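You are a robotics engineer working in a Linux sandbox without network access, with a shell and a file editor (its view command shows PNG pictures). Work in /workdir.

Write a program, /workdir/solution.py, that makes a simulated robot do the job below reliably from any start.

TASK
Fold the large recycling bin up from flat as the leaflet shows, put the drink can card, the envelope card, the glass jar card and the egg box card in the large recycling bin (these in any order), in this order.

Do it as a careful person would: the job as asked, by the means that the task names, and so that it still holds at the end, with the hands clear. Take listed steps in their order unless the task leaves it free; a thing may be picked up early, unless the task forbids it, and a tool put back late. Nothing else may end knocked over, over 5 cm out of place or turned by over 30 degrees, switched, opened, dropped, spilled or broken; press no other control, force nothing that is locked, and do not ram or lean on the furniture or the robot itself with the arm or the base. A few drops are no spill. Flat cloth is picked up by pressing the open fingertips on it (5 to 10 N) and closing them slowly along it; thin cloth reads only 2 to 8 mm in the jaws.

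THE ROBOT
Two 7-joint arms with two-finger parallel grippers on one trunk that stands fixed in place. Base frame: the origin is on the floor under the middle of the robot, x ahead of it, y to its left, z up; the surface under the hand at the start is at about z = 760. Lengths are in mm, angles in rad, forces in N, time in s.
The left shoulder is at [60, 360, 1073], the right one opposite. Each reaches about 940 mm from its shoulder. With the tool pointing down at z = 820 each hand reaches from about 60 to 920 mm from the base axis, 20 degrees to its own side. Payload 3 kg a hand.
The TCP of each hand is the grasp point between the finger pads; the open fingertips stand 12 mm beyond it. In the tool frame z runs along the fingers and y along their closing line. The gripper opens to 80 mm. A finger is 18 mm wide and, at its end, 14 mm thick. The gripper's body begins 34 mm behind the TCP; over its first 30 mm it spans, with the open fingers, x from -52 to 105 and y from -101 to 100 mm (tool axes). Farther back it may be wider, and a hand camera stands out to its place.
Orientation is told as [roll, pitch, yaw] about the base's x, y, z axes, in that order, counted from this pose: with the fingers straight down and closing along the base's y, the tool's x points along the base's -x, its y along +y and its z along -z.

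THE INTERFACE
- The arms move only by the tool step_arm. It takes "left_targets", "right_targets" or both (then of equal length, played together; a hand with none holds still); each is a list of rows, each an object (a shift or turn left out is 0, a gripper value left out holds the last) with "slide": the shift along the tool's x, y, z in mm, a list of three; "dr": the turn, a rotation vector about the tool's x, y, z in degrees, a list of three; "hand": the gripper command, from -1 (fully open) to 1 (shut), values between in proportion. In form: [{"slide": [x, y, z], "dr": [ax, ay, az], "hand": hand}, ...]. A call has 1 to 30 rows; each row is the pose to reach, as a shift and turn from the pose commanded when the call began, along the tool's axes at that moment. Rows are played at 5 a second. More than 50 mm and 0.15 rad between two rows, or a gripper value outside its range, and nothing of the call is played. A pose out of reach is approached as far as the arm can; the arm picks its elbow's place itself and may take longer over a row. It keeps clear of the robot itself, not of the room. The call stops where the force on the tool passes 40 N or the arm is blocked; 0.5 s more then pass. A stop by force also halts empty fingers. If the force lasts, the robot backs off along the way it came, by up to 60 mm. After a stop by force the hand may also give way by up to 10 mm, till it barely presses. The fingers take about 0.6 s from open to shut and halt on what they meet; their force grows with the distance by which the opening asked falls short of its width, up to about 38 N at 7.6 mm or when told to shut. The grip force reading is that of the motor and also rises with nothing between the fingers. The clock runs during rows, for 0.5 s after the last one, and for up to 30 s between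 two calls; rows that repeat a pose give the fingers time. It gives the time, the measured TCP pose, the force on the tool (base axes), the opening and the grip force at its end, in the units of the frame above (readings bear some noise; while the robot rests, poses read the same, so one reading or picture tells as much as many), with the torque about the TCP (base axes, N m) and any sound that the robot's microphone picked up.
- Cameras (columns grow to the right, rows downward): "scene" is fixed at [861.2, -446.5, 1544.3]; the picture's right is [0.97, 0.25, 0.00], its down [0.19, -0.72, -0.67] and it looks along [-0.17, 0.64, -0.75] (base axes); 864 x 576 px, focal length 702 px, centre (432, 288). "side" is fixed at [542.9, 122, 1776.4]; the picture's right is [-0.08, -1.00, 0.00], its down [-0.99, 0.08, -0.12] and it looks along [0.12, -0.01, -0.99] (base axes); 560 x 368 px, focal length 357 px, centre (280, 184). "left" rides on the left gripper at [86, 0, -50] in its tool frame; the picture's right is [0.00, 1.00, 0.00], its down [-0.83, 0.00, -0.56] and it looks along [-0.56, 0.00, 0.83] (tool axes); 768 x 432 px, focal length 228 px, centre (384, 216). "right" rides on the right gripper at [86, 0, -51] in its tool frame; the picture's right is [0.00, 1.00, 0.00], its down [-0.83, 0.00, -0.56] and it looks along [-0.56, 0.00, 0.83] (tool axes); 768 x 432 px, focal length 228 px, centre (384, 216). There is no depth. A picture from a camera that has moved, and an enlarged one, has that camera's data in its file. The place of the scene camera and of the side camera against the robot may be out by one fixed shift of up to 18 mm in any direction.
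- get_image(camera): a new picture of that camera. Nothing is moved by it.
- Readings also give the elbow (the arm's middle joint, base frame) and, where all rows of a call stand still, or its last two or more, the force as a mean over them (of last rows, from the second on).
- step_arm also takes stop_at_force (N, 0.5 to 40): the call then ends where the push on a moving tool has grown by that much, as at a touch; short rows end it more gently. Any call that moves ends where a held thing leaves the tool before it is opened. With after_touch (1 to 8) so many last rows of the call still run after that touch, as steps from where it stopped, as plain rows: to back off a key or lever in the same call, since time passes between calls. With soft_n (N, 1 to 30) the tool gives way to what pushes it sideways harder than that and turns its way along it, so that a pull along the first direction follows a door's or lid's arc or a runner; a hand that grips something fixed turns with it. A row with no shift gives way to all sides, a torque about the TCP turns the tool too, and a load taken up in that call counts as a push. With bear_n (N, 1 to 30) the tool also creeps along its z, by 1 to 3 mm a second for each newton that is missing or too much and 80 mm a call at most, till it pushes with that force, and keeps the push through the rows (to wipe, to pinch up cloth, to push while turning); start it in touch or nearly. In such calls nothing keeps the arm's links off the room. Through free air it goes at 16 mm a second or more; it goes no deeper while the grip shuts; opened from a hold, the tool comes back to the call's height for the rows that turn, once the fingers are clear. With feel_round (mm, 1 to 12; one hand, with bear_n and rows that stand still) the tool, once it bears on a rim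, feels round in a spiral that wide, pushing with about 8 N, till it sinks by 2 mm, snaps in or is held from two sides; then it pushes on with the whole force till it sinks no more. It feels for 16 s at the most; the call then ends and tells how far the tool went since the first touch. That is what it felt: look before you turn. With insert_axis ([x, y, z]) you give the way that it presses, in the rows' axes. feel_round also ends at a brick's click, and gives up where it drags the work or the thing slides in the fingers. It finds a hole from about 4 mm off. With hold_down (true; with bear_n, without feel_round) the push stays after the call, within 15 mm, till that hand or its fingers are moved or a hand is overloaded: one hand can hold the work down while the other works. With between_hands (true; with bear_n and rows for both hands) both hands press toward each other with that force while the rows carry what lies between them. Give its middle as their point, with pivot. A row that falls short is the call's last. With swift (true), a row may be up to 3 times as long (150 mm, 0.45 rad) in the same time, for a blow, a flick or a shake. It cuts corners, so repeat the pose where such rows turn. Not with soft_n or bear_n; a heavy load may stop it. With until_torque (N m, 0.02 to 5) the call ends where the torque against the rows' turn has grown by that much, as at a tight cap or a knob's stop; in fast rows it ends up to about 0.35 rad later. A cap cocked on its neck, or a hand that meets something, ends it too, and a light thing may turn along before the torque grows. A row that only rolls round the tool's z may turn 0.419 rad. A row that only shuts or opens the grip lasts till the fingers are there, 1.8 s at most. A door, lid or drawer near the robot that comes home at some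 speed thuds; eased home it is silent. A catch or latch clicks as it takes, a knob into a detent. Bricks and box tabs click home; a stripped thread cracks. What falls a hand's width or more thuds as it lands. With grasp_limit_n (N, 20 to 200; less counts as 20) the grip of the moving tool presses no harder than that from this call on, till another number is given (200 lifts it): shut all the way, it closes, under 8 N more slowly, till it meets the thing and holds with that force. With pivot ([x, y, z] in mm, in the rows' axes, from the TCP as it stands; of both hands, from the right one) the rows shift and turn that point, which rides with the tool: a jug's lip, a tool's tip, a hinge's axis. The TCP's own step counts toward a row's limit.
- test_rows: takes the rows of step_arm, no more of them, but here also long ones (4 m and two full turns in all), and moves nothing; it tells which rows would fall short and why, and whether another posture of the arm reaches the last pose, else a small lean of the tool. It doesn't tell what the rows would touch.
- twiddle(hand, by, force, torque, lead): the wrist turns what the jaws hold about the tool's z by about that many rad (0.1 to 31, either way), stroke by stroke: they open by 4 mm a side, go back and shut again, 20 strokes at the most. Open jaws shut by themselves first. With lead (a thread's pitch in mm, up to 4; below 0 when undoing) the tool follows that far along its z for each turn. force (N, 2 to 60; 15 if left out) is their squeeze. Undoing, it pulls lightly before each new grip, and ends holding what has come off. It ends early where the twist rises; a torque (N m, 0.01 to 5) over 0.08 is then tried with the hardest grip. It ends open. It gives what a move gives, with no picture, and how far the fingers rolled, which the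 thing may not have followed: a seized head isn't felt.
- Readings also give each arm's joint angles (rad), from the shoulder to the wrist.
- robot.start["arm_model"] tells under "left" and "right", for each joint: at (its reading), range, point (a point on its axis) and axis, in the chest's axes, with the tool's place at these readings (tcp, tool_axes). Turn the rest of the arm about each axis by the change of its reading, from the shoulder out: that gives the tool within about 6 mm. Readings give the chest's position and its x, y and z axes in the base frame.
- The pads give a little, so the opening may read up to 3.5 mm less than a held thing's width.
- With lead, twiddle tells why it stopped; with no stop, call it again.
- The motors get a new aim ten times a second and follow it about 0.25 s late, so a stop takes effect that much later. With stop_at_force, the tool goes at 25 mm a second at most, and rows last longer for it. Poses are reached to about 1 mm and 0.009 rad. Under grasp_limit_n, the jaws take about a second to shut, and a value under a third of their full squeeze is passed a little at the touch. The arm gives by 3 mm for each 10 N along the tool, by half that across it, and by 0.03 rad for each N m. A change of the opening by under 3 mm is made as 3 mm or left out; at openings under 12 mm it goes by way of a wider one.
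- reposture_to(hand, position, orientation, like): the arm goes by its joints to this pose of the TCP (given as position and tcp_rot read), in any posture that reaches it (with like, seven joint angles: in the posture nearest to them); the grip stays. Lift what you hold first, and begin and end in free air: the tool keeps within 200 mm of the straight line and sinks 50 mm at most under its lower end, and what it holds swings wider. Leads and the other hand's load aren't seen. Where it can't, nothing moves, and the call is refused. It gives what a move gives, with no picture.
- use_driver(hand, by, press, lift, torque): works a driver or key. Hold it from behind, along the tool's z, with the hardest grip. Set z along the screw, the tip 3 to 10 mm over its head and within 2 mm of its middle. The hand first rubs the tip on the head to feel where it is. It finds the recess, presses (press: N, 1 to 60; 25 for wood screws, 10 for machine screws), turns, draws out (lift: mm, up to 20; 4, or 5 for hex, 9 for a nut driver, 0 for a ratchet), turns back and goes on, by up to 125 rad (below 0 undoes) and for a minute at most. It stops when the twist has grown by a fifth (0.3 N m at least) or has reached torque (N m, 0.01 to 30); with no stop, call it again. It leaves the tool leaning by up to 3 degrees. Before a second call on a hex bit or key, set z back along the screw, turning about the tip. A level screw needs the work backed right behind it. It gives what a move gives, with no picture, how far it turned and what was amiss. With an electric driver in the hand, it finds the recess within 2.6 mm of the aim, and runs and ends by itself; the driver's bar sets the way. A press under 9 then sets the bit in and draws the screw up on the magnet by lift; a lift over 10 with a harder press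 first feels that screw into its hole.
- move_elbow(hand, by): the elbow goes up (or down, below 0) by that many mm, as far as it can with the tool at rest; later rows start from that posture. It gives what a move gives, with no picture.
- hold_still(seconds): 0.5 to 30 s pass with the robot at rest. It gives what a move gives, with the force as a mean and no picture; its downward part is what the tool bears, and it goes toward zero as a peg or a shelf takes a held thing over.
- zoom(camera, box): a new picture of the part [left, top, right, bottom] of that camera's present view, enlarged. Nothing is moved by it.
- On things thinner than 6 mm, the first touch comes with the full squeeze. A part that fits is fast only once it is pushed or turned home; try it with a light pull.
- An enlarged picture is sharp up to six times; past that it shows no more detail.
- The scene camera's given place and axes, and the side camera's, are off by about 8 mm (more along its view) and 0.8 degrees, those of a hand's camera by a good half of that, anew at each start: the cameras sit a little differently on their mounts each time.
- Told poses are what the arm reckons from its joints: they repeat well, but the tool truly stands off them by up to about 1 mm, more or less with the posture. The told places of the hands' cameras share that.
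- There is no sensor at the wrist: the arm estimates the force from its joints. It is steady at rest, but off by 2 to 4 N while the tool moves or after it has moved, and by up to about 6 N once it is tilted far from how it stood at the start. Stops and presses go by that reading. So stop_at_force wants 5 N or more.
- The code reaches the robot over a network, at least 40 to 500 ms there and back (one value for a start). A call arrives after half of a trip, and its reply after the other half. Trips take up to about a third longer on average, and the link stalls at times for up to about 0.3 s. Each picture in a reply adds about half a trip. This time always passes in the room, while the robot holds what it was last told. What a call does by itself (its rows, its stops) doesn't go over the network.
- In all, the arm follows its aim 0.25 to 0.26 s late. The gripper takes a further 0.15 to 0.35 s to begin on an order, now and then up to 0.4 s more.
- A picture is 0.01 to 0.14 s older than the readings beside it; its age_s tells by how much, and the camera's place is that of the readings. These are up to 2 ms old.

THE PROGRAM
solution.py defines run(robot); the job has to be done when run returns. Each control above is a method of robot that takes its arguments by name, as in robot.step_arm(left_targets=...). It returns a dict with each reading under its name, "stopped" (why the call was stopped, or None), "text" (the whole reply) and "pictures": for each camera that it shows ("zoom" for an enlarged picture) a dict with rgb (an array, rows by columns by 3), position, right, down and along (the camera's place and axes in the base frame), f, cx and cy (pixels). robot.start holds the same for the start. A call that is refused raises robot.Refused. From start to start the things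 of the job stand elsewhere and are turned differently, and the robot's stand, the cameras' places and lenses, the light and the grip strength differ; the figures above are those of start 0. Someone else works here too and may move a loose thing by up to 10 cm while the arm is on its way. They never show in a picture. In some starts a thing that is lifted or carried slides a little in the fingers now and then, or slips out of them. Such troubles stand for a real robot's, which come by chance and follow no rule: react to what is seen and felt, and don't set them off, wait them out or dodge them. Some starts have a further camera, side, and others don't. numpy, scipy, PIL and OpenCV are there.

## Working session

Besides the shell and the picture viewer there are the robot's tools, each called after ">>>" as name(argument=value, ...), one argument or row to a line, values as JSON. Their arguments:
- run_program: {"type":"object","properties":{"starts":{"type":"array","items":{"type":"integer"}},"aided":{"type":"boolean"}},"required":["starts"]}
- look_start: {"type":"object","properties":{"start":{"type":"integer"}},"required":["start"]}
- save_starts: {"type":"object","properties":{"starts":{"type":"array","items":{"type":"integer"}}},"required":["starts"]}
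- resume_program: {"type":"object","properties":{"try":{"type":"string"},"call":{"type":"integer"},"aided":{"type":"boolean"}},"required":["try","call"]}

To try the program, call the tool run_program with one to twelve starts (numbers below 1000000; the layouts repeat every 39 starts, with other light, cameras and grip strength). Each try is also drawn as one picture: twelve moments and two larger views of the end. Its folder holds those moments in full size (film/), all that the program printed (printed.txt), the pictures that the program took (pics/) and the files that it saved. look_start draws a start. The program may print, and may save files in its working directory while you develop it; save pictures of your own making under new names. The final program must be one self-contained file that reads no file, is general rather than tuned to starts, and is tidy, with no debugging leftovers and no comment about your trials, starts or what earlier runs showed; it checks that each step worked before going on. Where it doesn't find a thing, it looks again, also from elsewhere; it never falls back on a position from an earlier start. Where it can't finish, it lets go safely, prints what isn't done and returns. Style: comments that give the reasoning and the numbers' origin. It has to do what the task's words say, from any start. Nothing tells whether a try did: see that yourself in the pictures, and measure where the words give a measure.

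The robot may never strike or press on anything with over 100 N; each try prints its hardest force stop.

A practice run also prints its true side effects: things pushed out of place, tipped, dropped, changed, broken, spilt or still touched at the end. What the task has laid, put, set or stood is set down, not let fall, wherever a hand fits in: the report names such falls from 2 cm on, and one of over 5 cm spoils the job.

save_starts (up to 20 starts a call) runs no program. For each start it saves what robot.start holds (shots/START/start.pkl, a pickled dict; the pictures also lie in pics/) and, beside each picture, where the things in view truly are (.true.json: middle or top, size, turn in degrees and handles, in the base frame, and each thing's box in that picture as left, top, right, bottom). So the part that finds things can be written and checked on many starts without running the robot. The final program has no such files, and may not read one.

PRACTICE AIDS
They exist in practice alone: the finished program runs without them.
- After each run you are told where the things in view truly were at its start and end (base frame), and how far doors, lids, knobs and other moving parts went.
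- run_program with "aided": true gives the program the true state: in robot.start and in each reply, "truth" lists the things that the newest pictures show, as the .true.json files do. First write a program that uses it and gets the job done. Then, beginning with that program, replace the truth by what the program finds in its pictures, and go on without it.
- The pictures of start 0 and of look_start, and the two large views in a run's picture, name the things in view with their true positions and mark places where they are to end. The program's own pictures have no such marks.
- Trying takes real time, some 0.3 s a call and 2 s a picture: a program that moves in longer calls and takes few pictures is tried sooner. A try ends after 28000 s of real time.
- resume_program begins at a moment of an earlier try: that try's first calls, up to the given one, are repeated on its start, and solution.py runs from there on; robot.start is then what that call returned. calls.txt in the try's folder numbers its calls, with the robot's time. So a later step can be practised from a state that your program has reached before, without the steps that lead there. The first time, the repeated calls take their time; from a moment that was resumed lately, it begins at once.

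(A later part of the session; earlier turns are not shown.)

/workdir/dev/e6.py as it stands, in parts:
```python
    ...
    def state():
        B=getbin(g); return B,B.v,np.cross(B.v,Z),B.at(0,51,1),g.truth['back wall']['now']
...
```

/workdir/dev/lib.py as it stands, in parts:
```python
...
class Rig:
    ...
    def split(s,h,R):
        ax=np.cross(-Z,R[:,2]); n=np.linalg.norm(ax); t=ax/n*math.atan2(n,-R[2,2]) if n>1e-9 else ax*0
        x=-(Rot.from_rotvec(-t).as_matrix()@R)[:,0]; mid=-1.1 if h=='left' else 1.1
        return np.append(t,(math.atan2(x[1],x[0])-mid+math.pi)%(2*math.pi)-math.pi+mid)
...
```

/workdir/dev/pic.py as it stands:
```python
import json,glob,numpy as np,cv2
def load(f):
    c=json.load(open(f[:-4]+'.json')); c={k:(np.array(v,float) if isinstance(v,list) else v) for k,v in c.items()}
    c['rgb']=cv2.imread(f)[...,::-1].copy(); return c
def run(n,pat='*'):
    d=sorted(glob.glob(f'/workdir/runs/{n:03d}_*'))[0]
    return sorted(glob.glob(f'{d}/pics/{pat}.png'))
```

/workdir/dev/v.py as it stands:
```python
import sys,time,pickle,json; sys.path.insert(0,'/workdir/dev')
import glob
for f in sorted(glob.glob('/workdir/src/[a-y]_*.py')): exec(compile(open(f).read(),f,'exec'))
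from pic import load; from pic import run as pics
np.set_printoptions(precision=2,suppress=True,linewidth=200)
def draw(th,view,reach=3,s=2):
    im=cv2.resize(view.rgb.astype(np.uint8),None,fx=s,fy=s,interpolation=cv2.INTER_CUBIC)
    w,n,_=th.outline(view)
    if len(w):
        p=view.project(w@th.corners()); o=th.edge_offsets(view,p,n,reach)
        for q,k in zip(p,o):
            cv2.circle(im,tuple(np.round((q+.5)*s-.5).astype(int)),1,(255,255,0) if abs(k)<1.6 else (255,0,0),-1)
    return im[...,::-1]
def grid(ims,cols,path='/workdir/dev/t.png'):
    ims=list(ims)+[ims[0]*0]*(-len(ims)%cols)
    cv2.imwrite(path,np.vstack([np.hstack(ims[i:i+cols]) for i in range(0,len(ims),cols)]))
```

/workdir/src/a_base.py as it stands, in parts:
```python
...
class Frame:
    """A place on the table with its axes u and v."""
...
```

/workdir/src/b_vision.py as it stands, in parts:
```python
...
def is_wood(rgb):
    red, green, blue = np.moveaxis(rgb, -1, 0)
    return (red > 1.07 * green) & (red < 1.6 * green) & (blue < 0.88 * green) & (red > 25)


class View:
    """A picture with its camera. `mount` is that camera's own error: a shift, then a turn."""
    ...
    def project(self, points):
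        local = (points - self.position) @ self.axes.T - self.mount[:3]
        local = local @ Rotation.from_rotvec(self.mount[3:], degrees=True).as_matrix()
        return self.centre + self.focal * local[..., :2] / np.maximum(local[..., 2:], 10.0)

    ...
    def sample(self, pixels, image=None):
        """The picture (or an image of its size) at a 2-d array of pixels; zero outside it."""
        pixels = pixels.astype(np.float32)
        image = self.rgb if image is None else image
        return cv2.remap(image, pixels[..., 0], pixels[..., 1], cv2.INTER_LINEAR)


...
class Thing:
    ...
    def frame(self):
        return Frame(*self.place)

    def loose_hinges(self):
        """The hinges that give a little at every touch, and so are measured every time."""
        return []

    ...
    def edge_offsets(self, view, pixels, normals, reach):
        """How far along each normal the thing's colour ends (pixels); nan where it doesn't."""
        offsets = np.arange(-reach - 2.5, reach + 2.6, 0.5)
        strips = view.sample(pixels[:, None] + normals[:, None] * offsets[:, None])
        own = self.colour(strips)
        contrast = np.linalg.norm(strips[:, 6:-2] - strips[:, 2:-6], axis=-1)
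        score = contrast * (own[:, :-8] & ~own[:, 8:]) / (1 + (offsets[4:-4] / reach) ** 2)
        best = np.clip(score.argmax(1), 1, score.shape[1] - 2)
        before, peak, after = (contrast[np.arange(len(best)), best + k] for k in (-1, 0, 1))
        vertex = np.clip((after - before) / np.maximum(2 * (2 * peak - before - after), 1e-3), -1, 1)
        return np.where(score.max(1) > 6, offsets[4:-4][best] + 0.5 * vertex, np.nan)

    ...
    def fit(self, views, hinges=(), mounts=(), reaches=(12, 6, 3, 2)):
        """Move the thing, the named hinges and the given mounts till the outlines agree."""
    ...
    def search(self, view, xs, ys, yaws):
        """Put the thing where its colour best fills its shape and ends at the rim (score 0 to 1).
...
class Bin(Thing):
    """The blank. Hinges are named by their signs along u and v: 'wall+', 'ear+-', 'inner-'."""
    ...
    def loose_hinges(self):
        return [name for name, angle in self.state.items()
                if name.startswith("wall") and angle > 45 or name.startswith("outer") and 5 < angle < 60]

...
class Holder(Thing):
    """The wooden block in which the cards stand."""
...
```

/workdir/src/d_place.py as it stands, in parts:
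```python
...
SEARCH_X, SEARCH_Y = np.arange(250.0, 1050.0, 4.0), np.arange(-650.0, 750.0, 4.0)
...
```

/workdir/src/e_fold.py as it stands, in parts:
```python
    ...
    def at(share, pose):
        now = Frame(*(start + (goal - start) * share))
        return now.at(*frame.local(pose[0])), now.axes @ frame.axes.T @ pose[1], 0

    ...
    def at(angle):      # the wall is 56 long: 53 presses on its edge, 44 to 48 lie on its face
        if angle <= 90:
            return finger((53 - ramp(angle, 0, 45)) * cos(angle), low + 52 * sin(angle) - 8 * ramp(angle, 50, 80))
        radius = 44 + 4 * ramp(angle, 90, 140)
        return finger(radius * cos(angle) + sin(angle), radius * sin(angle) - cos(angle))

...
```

>>> run_program(
  starts=[6,27,2,8],
  aided=true,
)

```text
start 6: the program ran to its end; ended at 23 s after 14 calls; force stops 0; side effects: none; picture: runs/045_start6/film.png
truly, at the start (base frame, mm): large recycling bin middle [770.0, 176.0, 761.0], turned 103.0 degrees; drink can card middle [785.0, -155.0, 786.0], turned -149.0 degrees; large recycling bin top [766.0, 175.0, 762.0], turned 103.0 degrees; envelope card middle [706.0, -202.0, 786.0], turned -149.0 degrees; glass jar card middle [794.0, -215.0, 786.0], turned -149.0 degrees; egg box card middle [715.0, -262.0, 786.0], turned -149.0 degrees; sweet wrapper card middle [666.0, -226.0, 786.0], turned -149.0 degrees; glue tube card middle [754.0, -239.0, 786.0], turned -149.0 degrees; tea bag card middle [746.0, -179.0, 786.0], turned -149.0 degrees; card holder middle [740.0, -215.0, 769.0], turned -149.0 degrees; large recycling bin right back ear middle [672.0, 251.0, 761.0], turned to -0.0 degrees (shut 90.0, open 0.0); large recycling bin right wall top middle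 [739.0, 308.0, 761.0], turned to -0.0 degrees (shut 90.0, open 0.0); large recycling bin right inner wall middle [732.0, 337.0, 761.0], turned to -0.0 degrees (shut 90.0, open 0.0); large recycling bin right outer wall middle [746.0, 278.0, 761.0], turned to 0.0 degrees (shut 90.0, open 0.0); large recycling bin back wall middle [693.0, 158.0, 761.0], turned to -0.0 degrees (shut 90.0, open 0.0); large recycling bin right front ear middle [824.0, 287.0, 761.0], turned to -0.0 degrees (shut 90.0, open 0.0)
truly, at the end (base frame, mm): large recycling bin middle [770.0, 176.0, 761.0], turned 103.0 degrees; drink can card middle [785.0, -155.0, 786.0], turned -149.0 degrees; large recycling bin top [766.0, 175.0, 762.0], turned 103.0 degrees; envelope card middle [706.0, -202.0, 786.0], turned -149.0 degrees; glass jar card middle [794.0, -215.0, 786.0], turned -149.0 degrees; egg box card middle [715.0, -262.0, 786.0], turned -149.0 degrees; glue tube card middle [754.0, -239.0, 786.0], turned -149.0 degrees; tea bag card middle [746.0, -179.0, 786.0], turned -149.0 degrees; card holder middle [740.0, -215.0, 769.0], turned -149.0 degrees; sweet wrapper card middle [666.0, -226.0, 786.0], turned -149.0 degrees; paint tin card middle [1021.0, -275.0, 763.0], turned -83.0 degrees; plaster card middle [1021.0, -226.0, 763.0], turned -89.0 degrees; newspaper card middle [1021.0, -324.0, 763.0], turned -90.0 degrees; fish bone card middle [1021.0, -177.0, 763.0], turned -83.0 degrees; large recycling bin left inner wall middle [808.0, 15.0, 761.0], turned to -0.0 degrees (shut 90.0, open 0.0); apple core card middle [950.0, -50.0, 762.0], turned -82.0 degrees
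truly, parts that move: large recycling bin right back ear turns from 90 (shut) to 0 (open) degrees: -0 at the start, -0 to -0 on the way, -0 at the end; large recycling bin right wall top turns from 90 (shut) to 0 (open) degrees: -0 at the start, -0 to -0 on the way, -0 at the end; large recycling bin right inner wall turns from 90 (shut) to 0 (open) degrees: -0 at the start, -0 to -0 on the way, -0 at the end; large recycling bin right outer wall turns from 90 (shut) to 0 (open) degrees: 0 at the start, 0 to 0 on the way, 0 at the end; large recycling bin back wall turns from 90 (shut) to 0 (open) degrees: -0 at the start, -0 to -0 on the way, -0 at the end; large recycling bin right front ear turns from 90 (shut) to 0 (open) degrees: -0 at the start, -0 to -0 on the way, -0 at the end; large recycling bin left back ear turns from 90 (shut) to 0 (open) degrees: 0 at the start, 0 to 0 on the way, 0 at the end; large recycling bin front wall turns from 90 (shut) to 0 (open) degrees: -0 at the start, -0 to -0 on the way, -0 at the end
holder x=740.4 y=-213.7 yaw=31.1 [-1.5 -6.3  2.1 -1.1  0.4  0.1]
{'drink can card': ([68.5, 27.3, 26.0], 180), 'envelope card': ([-23.5, 27.8, 26.0], 180), 'glass jar card': ([45.2, -28.8, 26.0], 180), 'egg box card': ([-46.7, -28.3, 26.0], 180), 'glue tube card': ([-1.4, -28.7, 26.0], 180), 'tea bag card': ([22.7, 26.8, 26.0], 180), 'sweet wrapper card': ([-70.1, 27.9, 26.0], 180), 'apple core card': ([264.0, 32.1, 2.0], -113)}

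start 27: the program ran to its end; ended at 25 s after 14 calls; force stops 0; side effects: none; picture: runs/045_start27/film.png
truly, at the start (base frame, mm): large recycling bin middle [559.0, 176.0, 761.0], turned 36.0 degrees; drink can card middle [504.0, -243.0, 786.0], turned 73.0 degrees; large recycling bin top [556.0, 179.0, 762.0], turned 36.0 degrees; envelope card middle [532.0, -155.0, 786.0], turned 73.0 degrees; glass jar card middle [458.0, -204.0, 786.0], turned 73.0 degrees; egg box card middle [485.0, -117.0, 786.0], turned 73.0 degrees; tea bag card middle [518.0, -199.0, 786.0], turned 73.0 degrees; large recycling bin left outer wall middle [474.0, 115.0, 761.0], turned to 0.0 degrees (shut 90.0, open 0.0); large recycling bin left wall top middle [449.0, 97.0, 761.0], turned to 0.0 degrees (shut 90.0, open 0.0); large recycling bin left back ear middle [436.0, 183.0, 761.0], turned to 0.0 degrees (shut 90.0, open 0.0); large recycling bin left front ear middle [526.0, 57.0, 761.0], turned to -0.0 degrees (shut 90.0, open 0.0); large recycling bin left inner wall middle [424.0, 79.0, 761.0], turned to 0.0 degrees (shut 90.0, open 0.0); large recycling bin back wall middle [512.0, 240.0, 761.0], turned to 0.0 degrees (shut 90.0, open 0.0); large recycling bin front wall middle [605.0, 111.0, 761.0], turned to 0.0 degrees (shut 90.0, open 0.0); glue tube card middle [471.0, -161.0, 786.0], turned 73.0 degrees; card holder middle [498.0, -169.0, 769.0], turned 73.0 degrees
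truly, at the end (base frame, mm): large recycling bin middle [559.0, 176.0, 761.0], turned 36.0 degrees; drink can card middle [504.0, -243.0, 786.0], turned 73.0 degrees; large recycling bin top [556.0, 179.0, 762.0], turned 36.0 degrees; envelope card middle [532.0, -155.0, 786.0], turned 73.0 degrees; glass jar card middle [458.0, -204.0, 786.0], turned 73.0 degrees; egg box card middle [485.0, -117.0, 786.0], turned 73.0 degrees; tea bag card middle [518.0, -199.0, 786.0], turned 73.0 degrees; sweet wrapper card middle [546.0, -111.0, 786.0], turned 73.0 degrees; glue tube card middle [471.0, -161.0, 786.0], turned 73.0 degrees; card holder middle [498.0, -169.0, 769.0], turned 73.0 degrees; large recycling bin left outer wall middle [474.0, 115.0, 761.0], turned to 0.0 degrees (shut 90.0, open 0.0); large recycling bin left wall top middle [449.0, 97.0, 761.0], turned to 0.0 degrees (shut 90.0, open 0.0); large recycling bin left back ear middle [436.0, 183.0, 761.0], turned to 0.0 degrees (shut 90.0, open 0.0); large recycling bin left front ear middle [526.0, 57.0, 761.0], turned to -0.0 degrees (shut 90.0, open 0.0); large recycling bin left inner wall middle [424.0, 79.0, 761.0], turned to 0.0 degrees (shut 90.0, open 0.0); apple core card middle [750.0, -50.0, 762.0], turned -82.0 degrees
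truly, parts that move: large recycling bin left outer wall turns from 90 (shut) to 0 (open) degrees: 0 at the start, 0 to 0 on the way, 0 at the end; large recycling bin left wall top turns from 90 (shut) to 0 (open) degrees: 0 at the start, 0 to 0 on the way, 0 at the end; large recycling bin left back ear turns from 90 (shut) to 0 (open) degrees: 0 at the start, 0 to 0 on the way, 0 at the end; large recycling bin left front ear turns from 90 (shut) to 0 (open) degrees: -0 at the start, -0 to -0 on the way, -0 at the end; large recycling bin left inner wall turns from 90 (shut) to 0 (open) degrees: 0 at the start, 0 to 0 on the way, 0 at the end; large recycling bin back wall turns from 90 (shut) to 0 (open) degrees: 0 at the start, 0 to 0 on the way, 0 at the end; large recycling bin front wall turns from 90 (shut) to 0 (open) degrees: 0 at the start, 0 to 0 on the way, 0 at the end
holder x=497.6 y=-169.7 yaw=72.2 [ 0.2 -1.7  2.4 -0.2  0.4  0.1]
{'drink can card': ([-67.8, -28.5, 26.0], 1), 'envelope card': ([24.5, -28.3, 26.0], 1), 'glass jar card': ([-44.7, 27.2, 26.0], 1), 'egg box card': ([46.3, 28.1, 26.0], 1), 'tea bag card': ([-21.7, -28.4, 26.0], 1), 'glue tube card': ([0.2, 28.0, 26.0], 1), 'sweet wrapper card': ([70.7, -28.2, 26.0], 1)}

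start 2: the program ran to its end; ended at 21 s after 14 calls; force stops 0; side effects: none; picture: runs/045_start2/film.png
truly, at the start (base frame, mm): large recycling bin middle [665.0, 274.0, 761.0], turned -113.0 degrees; drink can card middle [735.0, -119.0, 786.0], turned 140.0 degrees; large recycling bin top [669.0, 273.0, 762.0], turned -113.0 degrees; envelope card middle [665.0, -60.0, 786.0], turned 140.0 degrees; glass jar card middle [681.0, -147.0, 786.0], turned 140.0 degrees; egg box card middle [611.0, -88.0, 786.0], turned 140.0 degrees; large recycling bin right front ear middle [556.0, 217.0, 761.0], turned to -0.0 degrees (shut 90.0, open 0.0); large recycling bin right wall top middle [612.0, 150.0, 761.0], turned to -0.0 degrees (shut 90.0, open 0.0); large recycling bin right outer wall middle [624.0, 178.0, 761.0], turned to 0.0 degrees (shut 90.0, open 0.0); large recycling bin front wall middle [592.0, 306.0, 761.0], turned to -0.0 degrees (shut 90.0, open 0.0); large recycling bin right inner wall middle [600.0, 122.0, 761.0], turned to -0.0 degrees (shut 90.0, open 0.0); glue tube card middle [646.0, -118.0, 786.0], turned 140.0 degrees; sweet wrapper card middle [630.0, -30.0, 786.0], turned 140.0 degrees; large recycling bin right back ear middle [699.0, 156.0, 761.0], turned to -0.0 degrees (shut 90.0, open 0.0); card holder middle [664.0, -96.0, 769.0], turned 140.0 degrees; large recycling bin left front ear middle [631.0, 393.0, 761.0], turned to -0.0 degrees (shut 90.0, open 0.0)
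truly, at the end (base frame, mm): large recycling bin middle [665.0, 274.0, 761.0], turned -113.0 degrees; drink can card middle [735.0, -119.0, 786.0], turned 140.0 degrees; large recycling bin top [669.0, 273.0, 762.0], turned -113.0 degrees; envelope card middle [665.0, -60.0, 786.0], turned 140.0 degrees; glass jar card middle [681.0, -147.0, 786.0], turned 140.0 degrees; egg box card middle [611.0, -88.0, 786.0], turned 140.0 degrees; tea bag card middle [700.0, -90.0, 786.0], turned 140.0 degrees; glue tube card middle [646.0, -118.0, 786.0], turned 140.0 degrees; card holder middle [664.0, -96.0, 769.0], turned 140.0 degrees; sweet wrapper card middle [630.0, -30.0, 786.0], turned 140.0 degrees; apple core card middle [850.0, 0.0, 762.0], turned -82.0 degrees; large recycling bin right inner wall middle [600.0, 122.0, 761.0], turned to -0.0 degrees (shut 90.0, open 0.0); fish bone card middle [921.0, -127.0, 763.0], turned -83.0 degrees; large recycling bin right back ear middle [699.0, 156.0, 761.0], turned to -0.0 degrees (shut 90.0, open 0.0); bottle card middle [885.0, 65.0, 762.0], turned -119.0 degrees; large recycling bin right wall top middle [612.0, 150.0, 761.0], turned to -0.0 degrees (shut 90.0, open 0.0)
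truly, parts that move: large recycling bin right front ear turns from 90 (shut) to 0 (open) degrees: -0 at the start, -0 to -0 on the way, -0 at the end; large recycling bin right wall top turns from 90 (shut) to 0 (open) degrees: -0 at the start, -0 to -0 on the way, -0 at the end; large recycling bin right outer wall turns from 90 (shut) to 0 (open) degrees: 0 at the start, 0 to 0 on the way, 0 at the end; large recycling bin front wall turns from 90 (shut) to 0 (open) degrees: -0 at the start, -0 to -0 on the way, -0 at the end; large recycling bin right inner wall turns from 90 (shut) to 0 (open) degrees: -0 at the start, -0 to -0 on the way, -0 at the end; large recycling bin right back ear turns from 90 (shut) to 0 (open) degrees: -0 at the start, -0 to -0 on the way, -0 at the end; large recycling bin left front ear turns from 90 (shut) to 0 (open) degrees: -0 at the start, -0 to -0 on the way, -0 at the end; large recycling bin back wall turns from 90 (shut) to 0 (open) degrees: -0 at the start, -0 to -0 on the way, -0 at the end
holder x=666.5 y=-95.8 yaw=140.4 [-8.7 -9.1  2.5 -1.1  1.6  0. ]
{'drink can card': ([-67.6, -25.8, 26.0], 0), 'envelope card': ([23.9, -26.7, 26.0], 0), 'glass jar card': ([-43.8, 30.2, 26.0], 0), 'egg box card': ([47.7, 29.3, 26.0], 0), 'glue tube card': ([1.6, 30.1, 26.0], 0), 'tea bag card': ([-22.1, -25.9, 26.0], 0), 'sweet wrapper card': ([70.0, -27.5, 26.0], 0), 'apple core card': ([-80.4, -190.8, 2.0], 138), 'fish bone card': ([-216.1, -138.1, 3.0], 137)}

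start 8: the program ran to its end; ended at 22 s after 14 calls; force stops 0; side effects: none; picture: runs/045_start8/film.png
truly, at the start (base frame, mm): large recycling bin middle [668.0, 218.0, 761.0], turned 108.0 degrees; drink can card middle [640.0, -278.0, 786.0], turned 114.0 degrees; large recycling bin top [664.0, 217.0, 762.0], turned 108.0 degrees; envelope card middle [602.0, -194.0, 786.0], turned 114.0 degrees; glass jar card middle [580.0, -280.0, 786.0], turned 114.0 degrees; egg box card middle [542.0, -197.0, 786.0], turned 114.0 degrees; tea bag card middle [621.0, -236.0, 786.0], turned 114.0 degrees; glue tube card middle [561.0, -238.0, 786.0], turned 114.0 degrees; card holder middle [586.0, -227.0, 769.0], turned 114.0 degrees; sweet wrapper card middle [583.0, -153.0, 786.0], turned 114.0 degrees; large recycling bin back wall middle [592.0, 194.0, 761.0], turned to -0.0 degrees (shut 90.0, open 0.0); large recycling bin left outer wall middle [699.0, 118.0, 761.0], turned to 0.0 degrees (shut 90.0, open 0.0); large recycling bin front wall middle [744.0, 242.0, 761.0], turned to -0.0 degrees (shut 90.0, open 0.0); large recycling bin left back ear middle [623.0, 103.0, 761.0], turned to 0.0 degrees (shut 90.0, open 0.0); large recycling bin right outer wall middle [636.0, 317.0, 761.0], turned to 0.0 degrees (shut 90.0, open 0.0); large recycling bin left wall top middle [709.0, 89.0, 761.0], turned to -0.0 degrees (shut 90.0, open 0.0)
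truly, at the end (base frame, mm): large recycling bin middle [668.0, 218.0, 761.0], turned 108.0 degrees; drink can card middle [640.0, -278.0, 786.0], turned 114.0 degrees; large recycling bin top [664.0, 217.0, 762.0], turned 108.0 degrees; envelope card middle [602.0, -194.0, 786.0], turned 114.0 degrees; glass jar card middle [580.0, -280.0, 786.0], turned 114.0 degrees; egg box card middle [542.0, -197.0, 786.0], turned 114.0 degrees; tea bag card middle [621.0, -236.0, 786.0], turned 114.0 degrees; sweet wrapper card middle [583.0, -153.0, 786.0], turned 114.0 degrees; glue tube card middle [561.0, -238.0, 786.0], turned 114.0 degrees; card holder middle [586.0, -227.0, 769.0], turned 114.0 degrees; apple core card middle [850.0, -100.0, 762.0], turned -82.0 degrees; large recycling bin left inner wall middle [718.0, 60.0, 761.0], turned to -0.0 degrees (shut 90.0, open 0.0); large recycling bin back wall middle [592.0, 194.0, 761.0], turned to -0.0 degrees (shut 90.0, open 0.0); fish bone card middle [921.0, -226.0, 763.0], turned -83.0 degrees; large recycling bin left outer wall middle [699.0, 118.0, 761.0], turned to 0.0 degrees (shut 90.0, open 0.0); large recycling bin front wall middle [744.0, 242.0, 761.0], turned to -0.0 degrees (shut 90.0, open 0.0)
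truly, parts that move: large recycling bin back wall turns from 90 (shut) to 0 (open) degrees: -0 at the start, -0 to -0 on the way, -0 at the end; large recycling bin left outer wall turns from 90 (shut) to 0 (open) degrees: 0 at the start, 0 to 0 on the way, 0 at the end; large recycling bin front wall turns from 90 (shut) to 0 (open) degrees: -0 at the start, -0 to -0 on the way, -0 at the end; large recycling bin left back ear turns from 90 (shut) to 0 (open) degrees: 0 at the start, 0 to 0 on the way, 0 at the end; large recycling bin right outer wall turns from 90 (shut) to 0 (open) degrees: 0 at the start, 0 to 0 on the way, 0 at the end; large recycling bin left wall top turns from 90 (shut) to 0 (open) degrees: -0 at the start, -0 to -0 on the way, -0 at the end; large recycling bin left inner wall turns from 90 (shut) to 0 (open) degrees: -0 at the start, -0 to -0 on the way, -0 at the end
holder x=586.2 y=-227.7 yaw=114.1 [-1.4 -0.5  7.4 -0.2  0.1  0.1]
{'drink can card': ([-67.9, -28.5, 26.0], 0), 'envelope card': ([24.3, -28.2, 26.0], 0), 'glass jar card': ([-45.2, 27.1, 26.0], 0), 'egg box card': ([46.1, 27.8, 26.0], 0), 'glue tube card': ([0.9, 27.2, 26.0], 0), 'tea bag card': ([-21.8, -28.3, 26.0], 0), 'sweet wrapper card': ([69.5, -27.6, 26.0], 0)}
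```

```bash
cd /workdir; ls runs/045_start2 runs/045_start2/pics; cat > dev/t2.py <<'EOF'
exec(open('/workdir/dev/v.py').read())
ims=[]
for d in sorted(glob.glob('/workdir/runs/045_*')):
    for f in sorted(glob.glob(d+'/pics/*zoom.png')):
        ims.append(cv2.resize(cv2.imread(f),(640,360),interpolation=cv2.INTER_AREA))
grid(ims,2)
EOF
python dev/t2.py
```

```text
runs/045_start2:
calls.txt
film
film.png
h.json
pics
printed.txt
solution.py

runs/045_start2/pics:
000_left.json
000_left.png
000_right.json
000_right.png
000_scene.json
000_scene.png
000_side.json
000_side.png
002_right.json
002_right.png
004_right.json
004_right.png
007_right.json
007_right.png
009_right.json
009_right.png
012_right.json
012_right.png
013_zoom.json
013_zoom.png
016_right.json
016_right.png
017_zoom.json
017_zoom.png
```

View /workdir/dev/t.png

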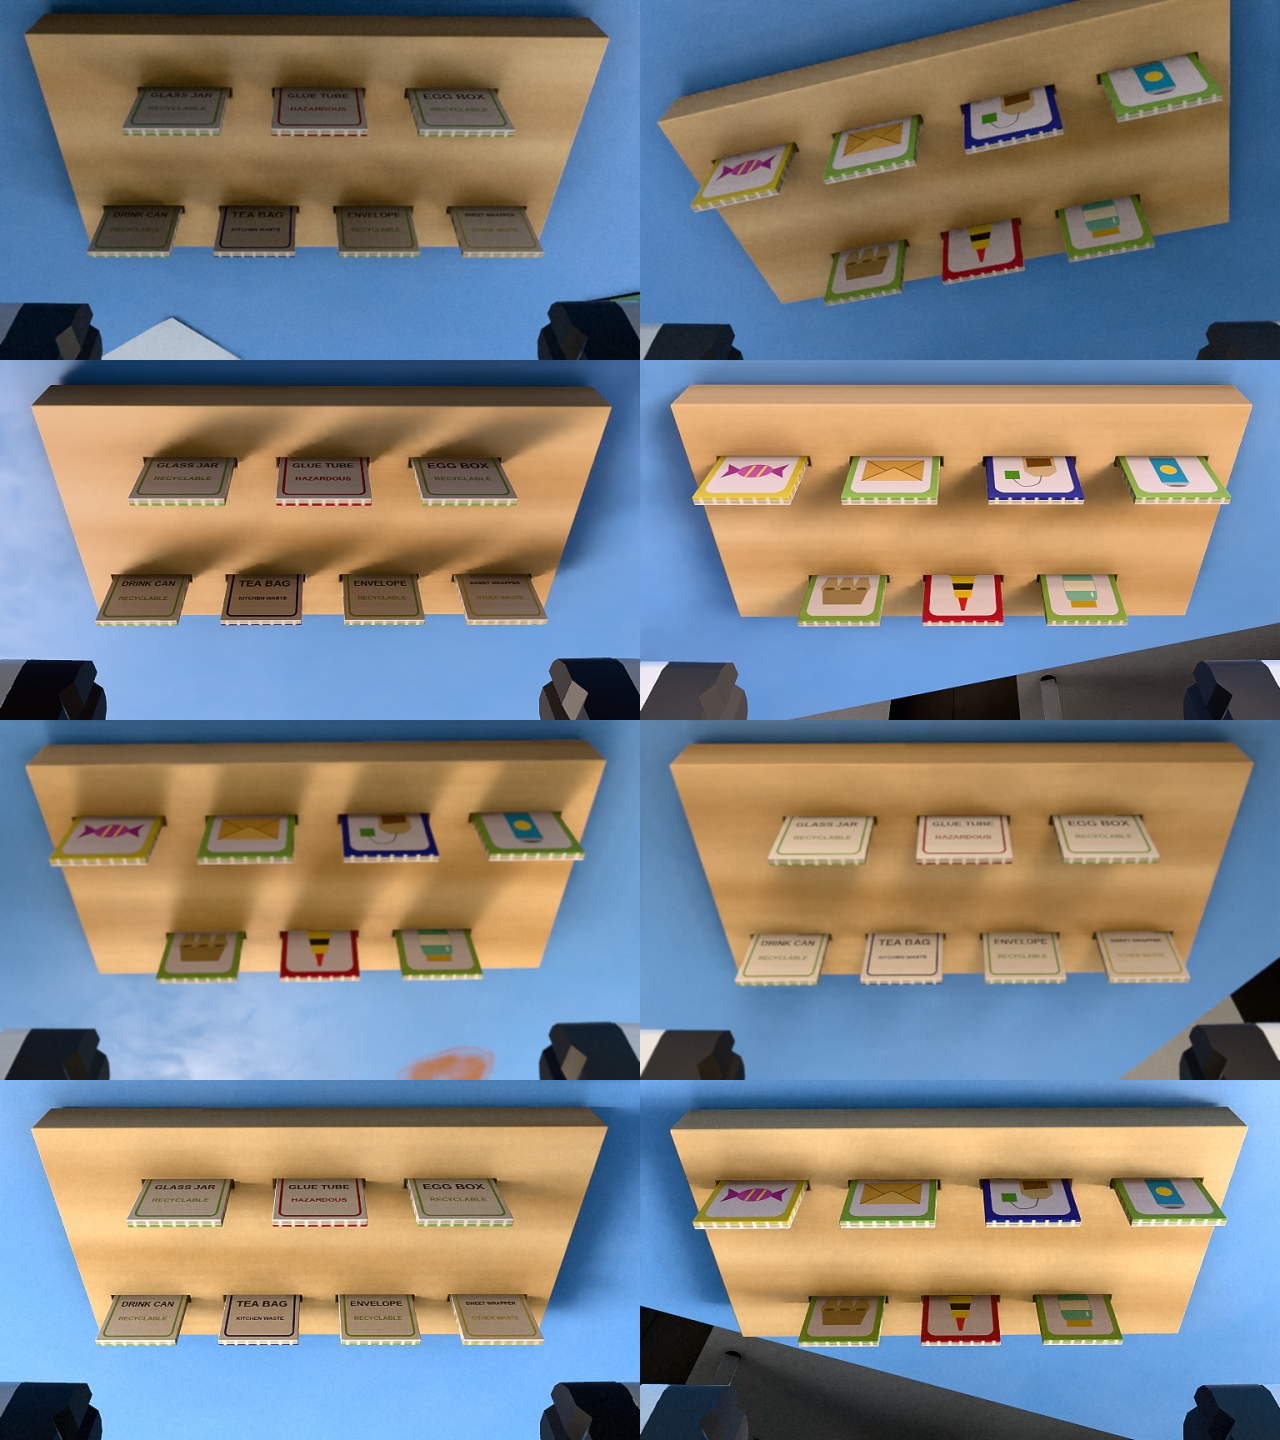

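```bash
cd /workdir; cat > dev/t2.py <<'EOF'
exec(open('/workdir/dev/v.py').read())
SLOTS=[(u,28) for u in(69,23,-23,-69)]+[(u,-28) for u in (46,0,-46)]
def is_lime(rgb):
    r,g,b=np.moveaxis(rgb,-1,0); return (r<0.9*g)&(b<0.72*g)
for d in sorted(glob.glob('/workdir/runs/045_*')):
    j=json.load(open(d+'/h.json')); m=np.array(j['mount']); x,y,yaw=j['place']
    for k,f in enumerate(sorted(glob.glob(d+'/pics/*zoom.png'))):
        v=View(load(f),m); F=Frame(x,y,yaw+180*k); out=[];col=[]
        for u,w in SLOTS:
            pts=np.array([[F.at(u+a,w+1.5,z) for a in np.arange(-19,19,0.5)] for z in np.arange(18,44,0.5)])
            rgb=v.sample(v.project(pts)); out.append(is_lime(rgb).mean())
            sat=rgb[is_lime(rgb)]
            col.append(np.median(sat/sat[:,1:2],0)[[0,2]].round(2).tolist() if len(sat) else None)
        side=np.array([[F.at(a,50,z) for a in np.arange(-80,80,1)] for z in np.arange(5,13,1)]); c=v.sample(v.project(side)).mean((0,1))
        top=np.array([[F.at(a,w,18) for a in np.arange(-80,80,1)] for w in np.arange(38,45,1)]); t=v.sample(v.project(top)).mean((0,1))
        print(d[-8:],k,np.array(out),col[0],'side',c/c[1],'top',t/t[1])
EOF
python dev/t2.py
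```

```text
5_start2 0 [0.   0.01 0.01 0.01 0.   0.   0.  ] [0.8799999952316284, 0.5699999928474426] side [1.23 1.   0.67] top [1.25 1.   0.63]
5_start2 1 [0.19 0.02 0.18 0.   0.18 0.   0.16] [0.7699999809265137, 0.4099999964237213] side [1.19 1.   0.74] top [1.23 1.   0.67]
_start27 0 [0. 0. 0. 0. 0. 0. 0.] None side [1.25 1.   0.75] top [1.29 1.   0.69]
_start27 1 [0.14 0.02 0.15 0.   0.12 0.   0.12] [0.8600000143051147, 0.47999998927116394] side [1.26 1.   0.75] top [1.31 1.   0.67]
5_start6 0 [0.13 0.02 0.13 0.   0.14 0.   0.09] [0.8299999833106995, 0.3100000023841858] side [1.26 1.   0.66] top [1.31 1.   0.58]
5_start6 1 [0. 0. 0. 0. 0. 0. 0.] None side [1.34 1.   0.6 ] top [1.31 1.   0.62]
5_start8 0 [0. 0. 0. 0. 0. 0. 0.] [0.8999999761581421, 0.38999998569488525] side [1.14 1.   0.79] top [1.24 1.   0.67]
5_start8 1 [0.18 0.02 0.19 0.   0.19 0.   0.12] [0.7900000214576721, 0.4000000059604645] side [1.02 1.   0.9 ] top [1.23 1.   0.69]
```

```bash
cd /workdir; cat > dev/t2.py <<'EOF'
exec(open('/workdir/dev/v.py').read())
T={'2':(664,-96,140),'27':(498,-169,73),'6':(740,-215,31),'8':(586,-227,114)}
def loose(rgb):
    r,g,b=np.moveaxis(rgb,-1,0); return (r>0.98*g)&(r<1.6*g)&(b<0.93*r)&(r>20)
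ims=[]
for col in (is_wood,loose):
  for d in sorted(glob.glob('/workdir/runs/045_*')):
    j=json.load(open(d+'/h.json')); m=np.zeros(6); x,y,yaw=j['place']
    fs=sorted(glob.glob(d+'/pics/*right.png'))[2:5]
    h=Holder(); h.colour=col; h.state.update(x=x+5,y=y-5,yaw=yaw)
    V=[View(load(f),m) for f in fs]
    h.fit(V[:1],mounts=[m],reaches=(16,8,4)); a=h.fit(V,mounts=[m],reaches=(16,8,4,2))
    print(d[-8:],h.place-T[d.split('start')[1]],m,a)
    if d.endswith('start2'):
        for v in V:
            c=v.project(h.frame.origin[None])[0]*3; im=draw(h,v,s=3); ims.append(im[int(c[1])-200:int(c[1])+200,int(c[0])-250:int(c[0])+250])
grid(ims,3)
EOF
python dev/t2.py
```

```text
5_start2 [2.45 0.18 0.45] [-8.76 -9.16  2.54 -1.09  1.62  0.04] 0.5904255319148937
_start27 [-0.4  -0.71 -0.77] [ 0.21 -1.7   2.4  -0.19  0.42  0.07] 0.9521276595744681
5_start6 [0.43 1.3  0.06] [-1.53 -6.3   2.15 -1.11  0.41  0.15] 0.9946808510638298
5_start8 [ 0.24 -0.71  0.13] [-1.4  -0.48  7.36 -0.24  0.07  0.08] 0.6702127659574468
5_start2 [2.48 0.19 0.46] [-8.86 -9.43  2.53 -1.14  1.64  0.04] 0.6968085106382979
_start27 [-0.39 -0.72 -0.77] [ 0.22 -1.7   2.4  -0.19  0.41  0.07] 1.0
5_start6 [0.44 1.3  0.04] [-1.41 -6.27  2.14 -1.1   0.38  0.16] 0.9946808510638298
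5_start8 [ 0.24 -0.71  0.13] [-1.47 -0.46  7.35 -0.24  0.08  0.1 ] 0.6702127659574468
```

View /workdir/dev/t.png

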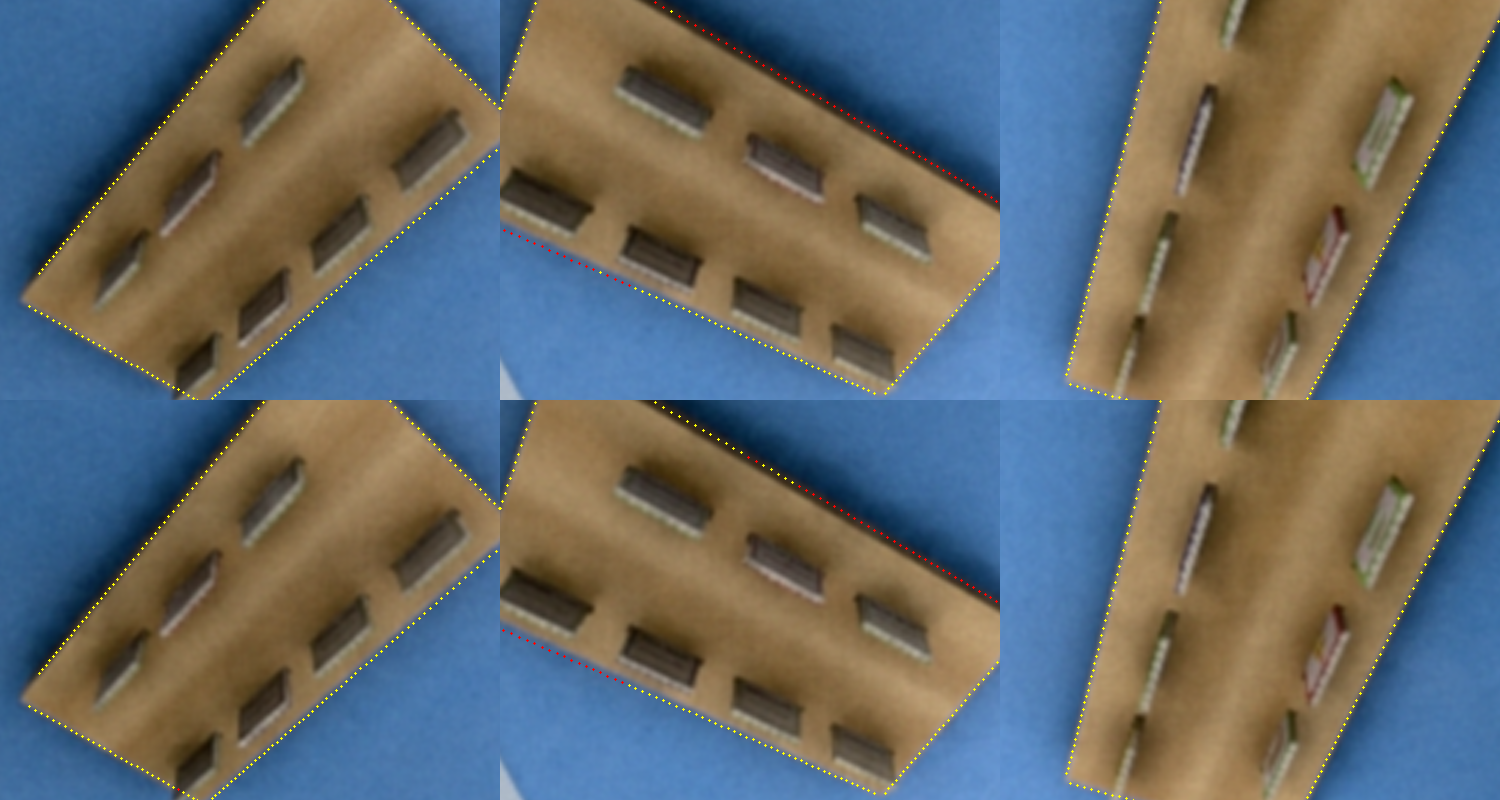

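```bash
cd /workdir; python - <<'EOF'
p='src/b_vision.py'; s=open(p).read()
s=s.replace('''        contrast = np.linalg.norm(strips[:, 6:-2] - strips[:, 2:-6], axis=-1)
''','''        tint = strips[own].sum(0) + 1
        tint /= np.linalg.norm(tint)
        change = strips[:, 6:-2] - strips[:, 2:-6]      # mere shading of its own colour counts for little
        contrast = np.linalg.norm(change - 0.75 * (change @ tint)[..., None] * tint, axis=-1)
''').replace("score.max(1) > 6","score.max(1) > 4")
s=s.replace("return (red > 1.07 * green) & (red < 1.6 * green) & (blue < 0.88 * green) & (red > 25)","return (red > 0.98 * green) & (red < 1.6 * green) & (blue < 0.9 * red) & (red > 20)")
open(p,'w').write(s)
EOF
cat > dev/t2.py <<'EOF'
exec(open('/workdir/dev/v.py').read())
T={'2':(664,-96,140),'27':(498,-169,73),'6':(740,-215,31),'8':(586,-227,114)}
for d in sorted(glob.glob('/workdir/runs/045_*')):
    j=json.load(open(d+'/h.json')); m=np.zeros(6); x,y,yaw=j['place']
    fs=sorted(glob.glob(d+'/pics/*right.png'))[1:5]
    V=[View(load(f),m) for f in fs]
    h=Holder(); h.state.update(x=600,y=-150); sc=h.search(V[0],SEARCH_X,SEARCH_Y,range(0,180,4)); h.fit(V[:1]); V=V[1:]
    h.fit(V[:1],mounts=[m],reaches=(16,8,4)); a=h.fit(V,mounts=[m],reaches=(16,8,4,2))
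    print(d[-8:],sc,h.place-T[d.split('start')[1]],m,a)
fs=pics(44,'*left'); m=np.zeros(6); b=Bin(); b.state.update(x=515,y=200,yaw=90)
V=[View(load(f),m) for f in fs[6:9]]
b.fit(V[:1],mounts=[m],reaches=(16,8,4)); a=b.fit(V,mounts=[m],reaches=(16,8,4,2)); print(b.place,m,a)
import re
txt=open('/workdir/runs/044_start17/printed.txt').read().split('\n')
lines=[(l,txt[i+1]) for i,l in enumerate(txt) if 'agree' in l][3:]
lines=[l for i,l in enumerate(lines) if i!=8]
for f,(l,t) in zip(fs[9:],lines):
    b=Bin(); b.state.update({k:float(v) for k,v in re.findall(r'(\S+)=(\S+)',l)})
    a=b.fit([View(load(f),m)],b.loose_hinges()); print(b.place,{k:round(b.state[k]) for k in b.loose_hinges()},'%.2f'%a,t[6:70])
EOF
python dev/t2.py
```

```text
5_start2 0.9387488961219788 [ 1.52 -0.9  -0.46] [-0.5  -3.79  3.39 -0.08  0.04  0.04] 0.9946808510638298
_start27 0.89134681224823 [-0.44 -0.57 -0.75] [ 0.04 -1.52  2.67 -0.15  0.43  0.09] 1.0
5_start6 0.8592479825019836 [-0.07  1.44  0.19] [-2.33 -4.2   2.97 -0.78  0.61  0.11] 0.9946808510638298
5_start8 0.9012320041656494 [ 0.29 -0.45  0.18] [-0.73 -1.75  7.37 -0.48 -0.04  0.  ] 0.9946808510638298
[510.88 203.23  91.1 ] [-2.77 -3.57 -8.57 -0.49 -0.48 -0.07] 0.9941520467836257
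[510.46 204.33  91.52] {} 0.83 true [511.0, 204.0, 761.0] 92.0 0 
[516.78 204.71  90.01] {'wall+': 92} 0.68 true [517.0, 204.0, 761.0] 90.0 0 bw=91 lbe=-14 rbe=-14
[513.15 205.16  90.98] {'wall+': 92, 'wall-': 94} 0.57 true [514.0, 205.0, 761.0] 91.0 0 lbe=-14 lfe=-14 rbe=-14 rfe=-1
[513.66 205.22  90.87] {'wall+': 92, 'wall-': 85} 0.62 true [514.0, 205.0, 761.0] 91.0 0 lbe=-14 lfe=-14 rbe=-14 rfe=67
[511.99 204.44  90.33] {'wall+': 91, 'wall-': 85} 0.61 true [513.0, 204.0, 761.0] 91.0 0 bw=90 fw=85 lbe=-14 lfe=-14 rb
[510.88 205.03  90.77] {'wall+': 91, 'wall-': 88} 0.59 true [512.0, 204.0, 761.0] 91.0 0 bw=90 fw=88 lbe=-14 lfe=-14 rb
[511.85 204.34  90.73] {'wall+': 91, 'wall-': 88} 0.63 true [512.0, 204.0, 761.0] 91.0 0 bw=90 fw=88 lbe=-14 lfe=-14 rb
[512.2  206.07  90.61] {'wall+': 90, 'outer+': 16, 'wall-': 87} 0.62 true [513.0, 206.0, 762.0] 91.0 1 bw=89 fw=88 lbe=-14 lfe=-14 rb
[497.33 221.73 155.35] {'wall+': 90, 'wall-': 87} 0.85 true [498.0, 222.0, 761.0] -24.0 0 bw=90 fw=88 lbe=-14 lfe=-14 r
[496.16 220.48 155.24] {'wall+': 93, 'wall-': 91} 0.72 true [497.0, 220.0, 761.0] -25.0 0 bw=90 fw=90 lbe=-14 lfe=-14 r
[496.44 220.8  155.  ] {'wall+': 93, 'wall-': 91} 0.74 true [497.0, 221.0, 761.0] -25.0 0 bw=90 fw=90 lbe=91 lfe=-14 rb
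[496.49 220.33 154.94] {'wall+': 92, 'wall-': 91} 0.78 true [498.0, 220.0, 762.0] -25.0 1 bw=90 fw=91 lbe=91 lfe=91 rbe
[496.18 220.98 155.55] {'wall+': 93, 'outer+': 16, 'wall-': 91} 0.77 true [497.0, 221.0, 762.0] -24.0 1 bw=90 fw=91 lbe=90 lfe=90 rbe
```

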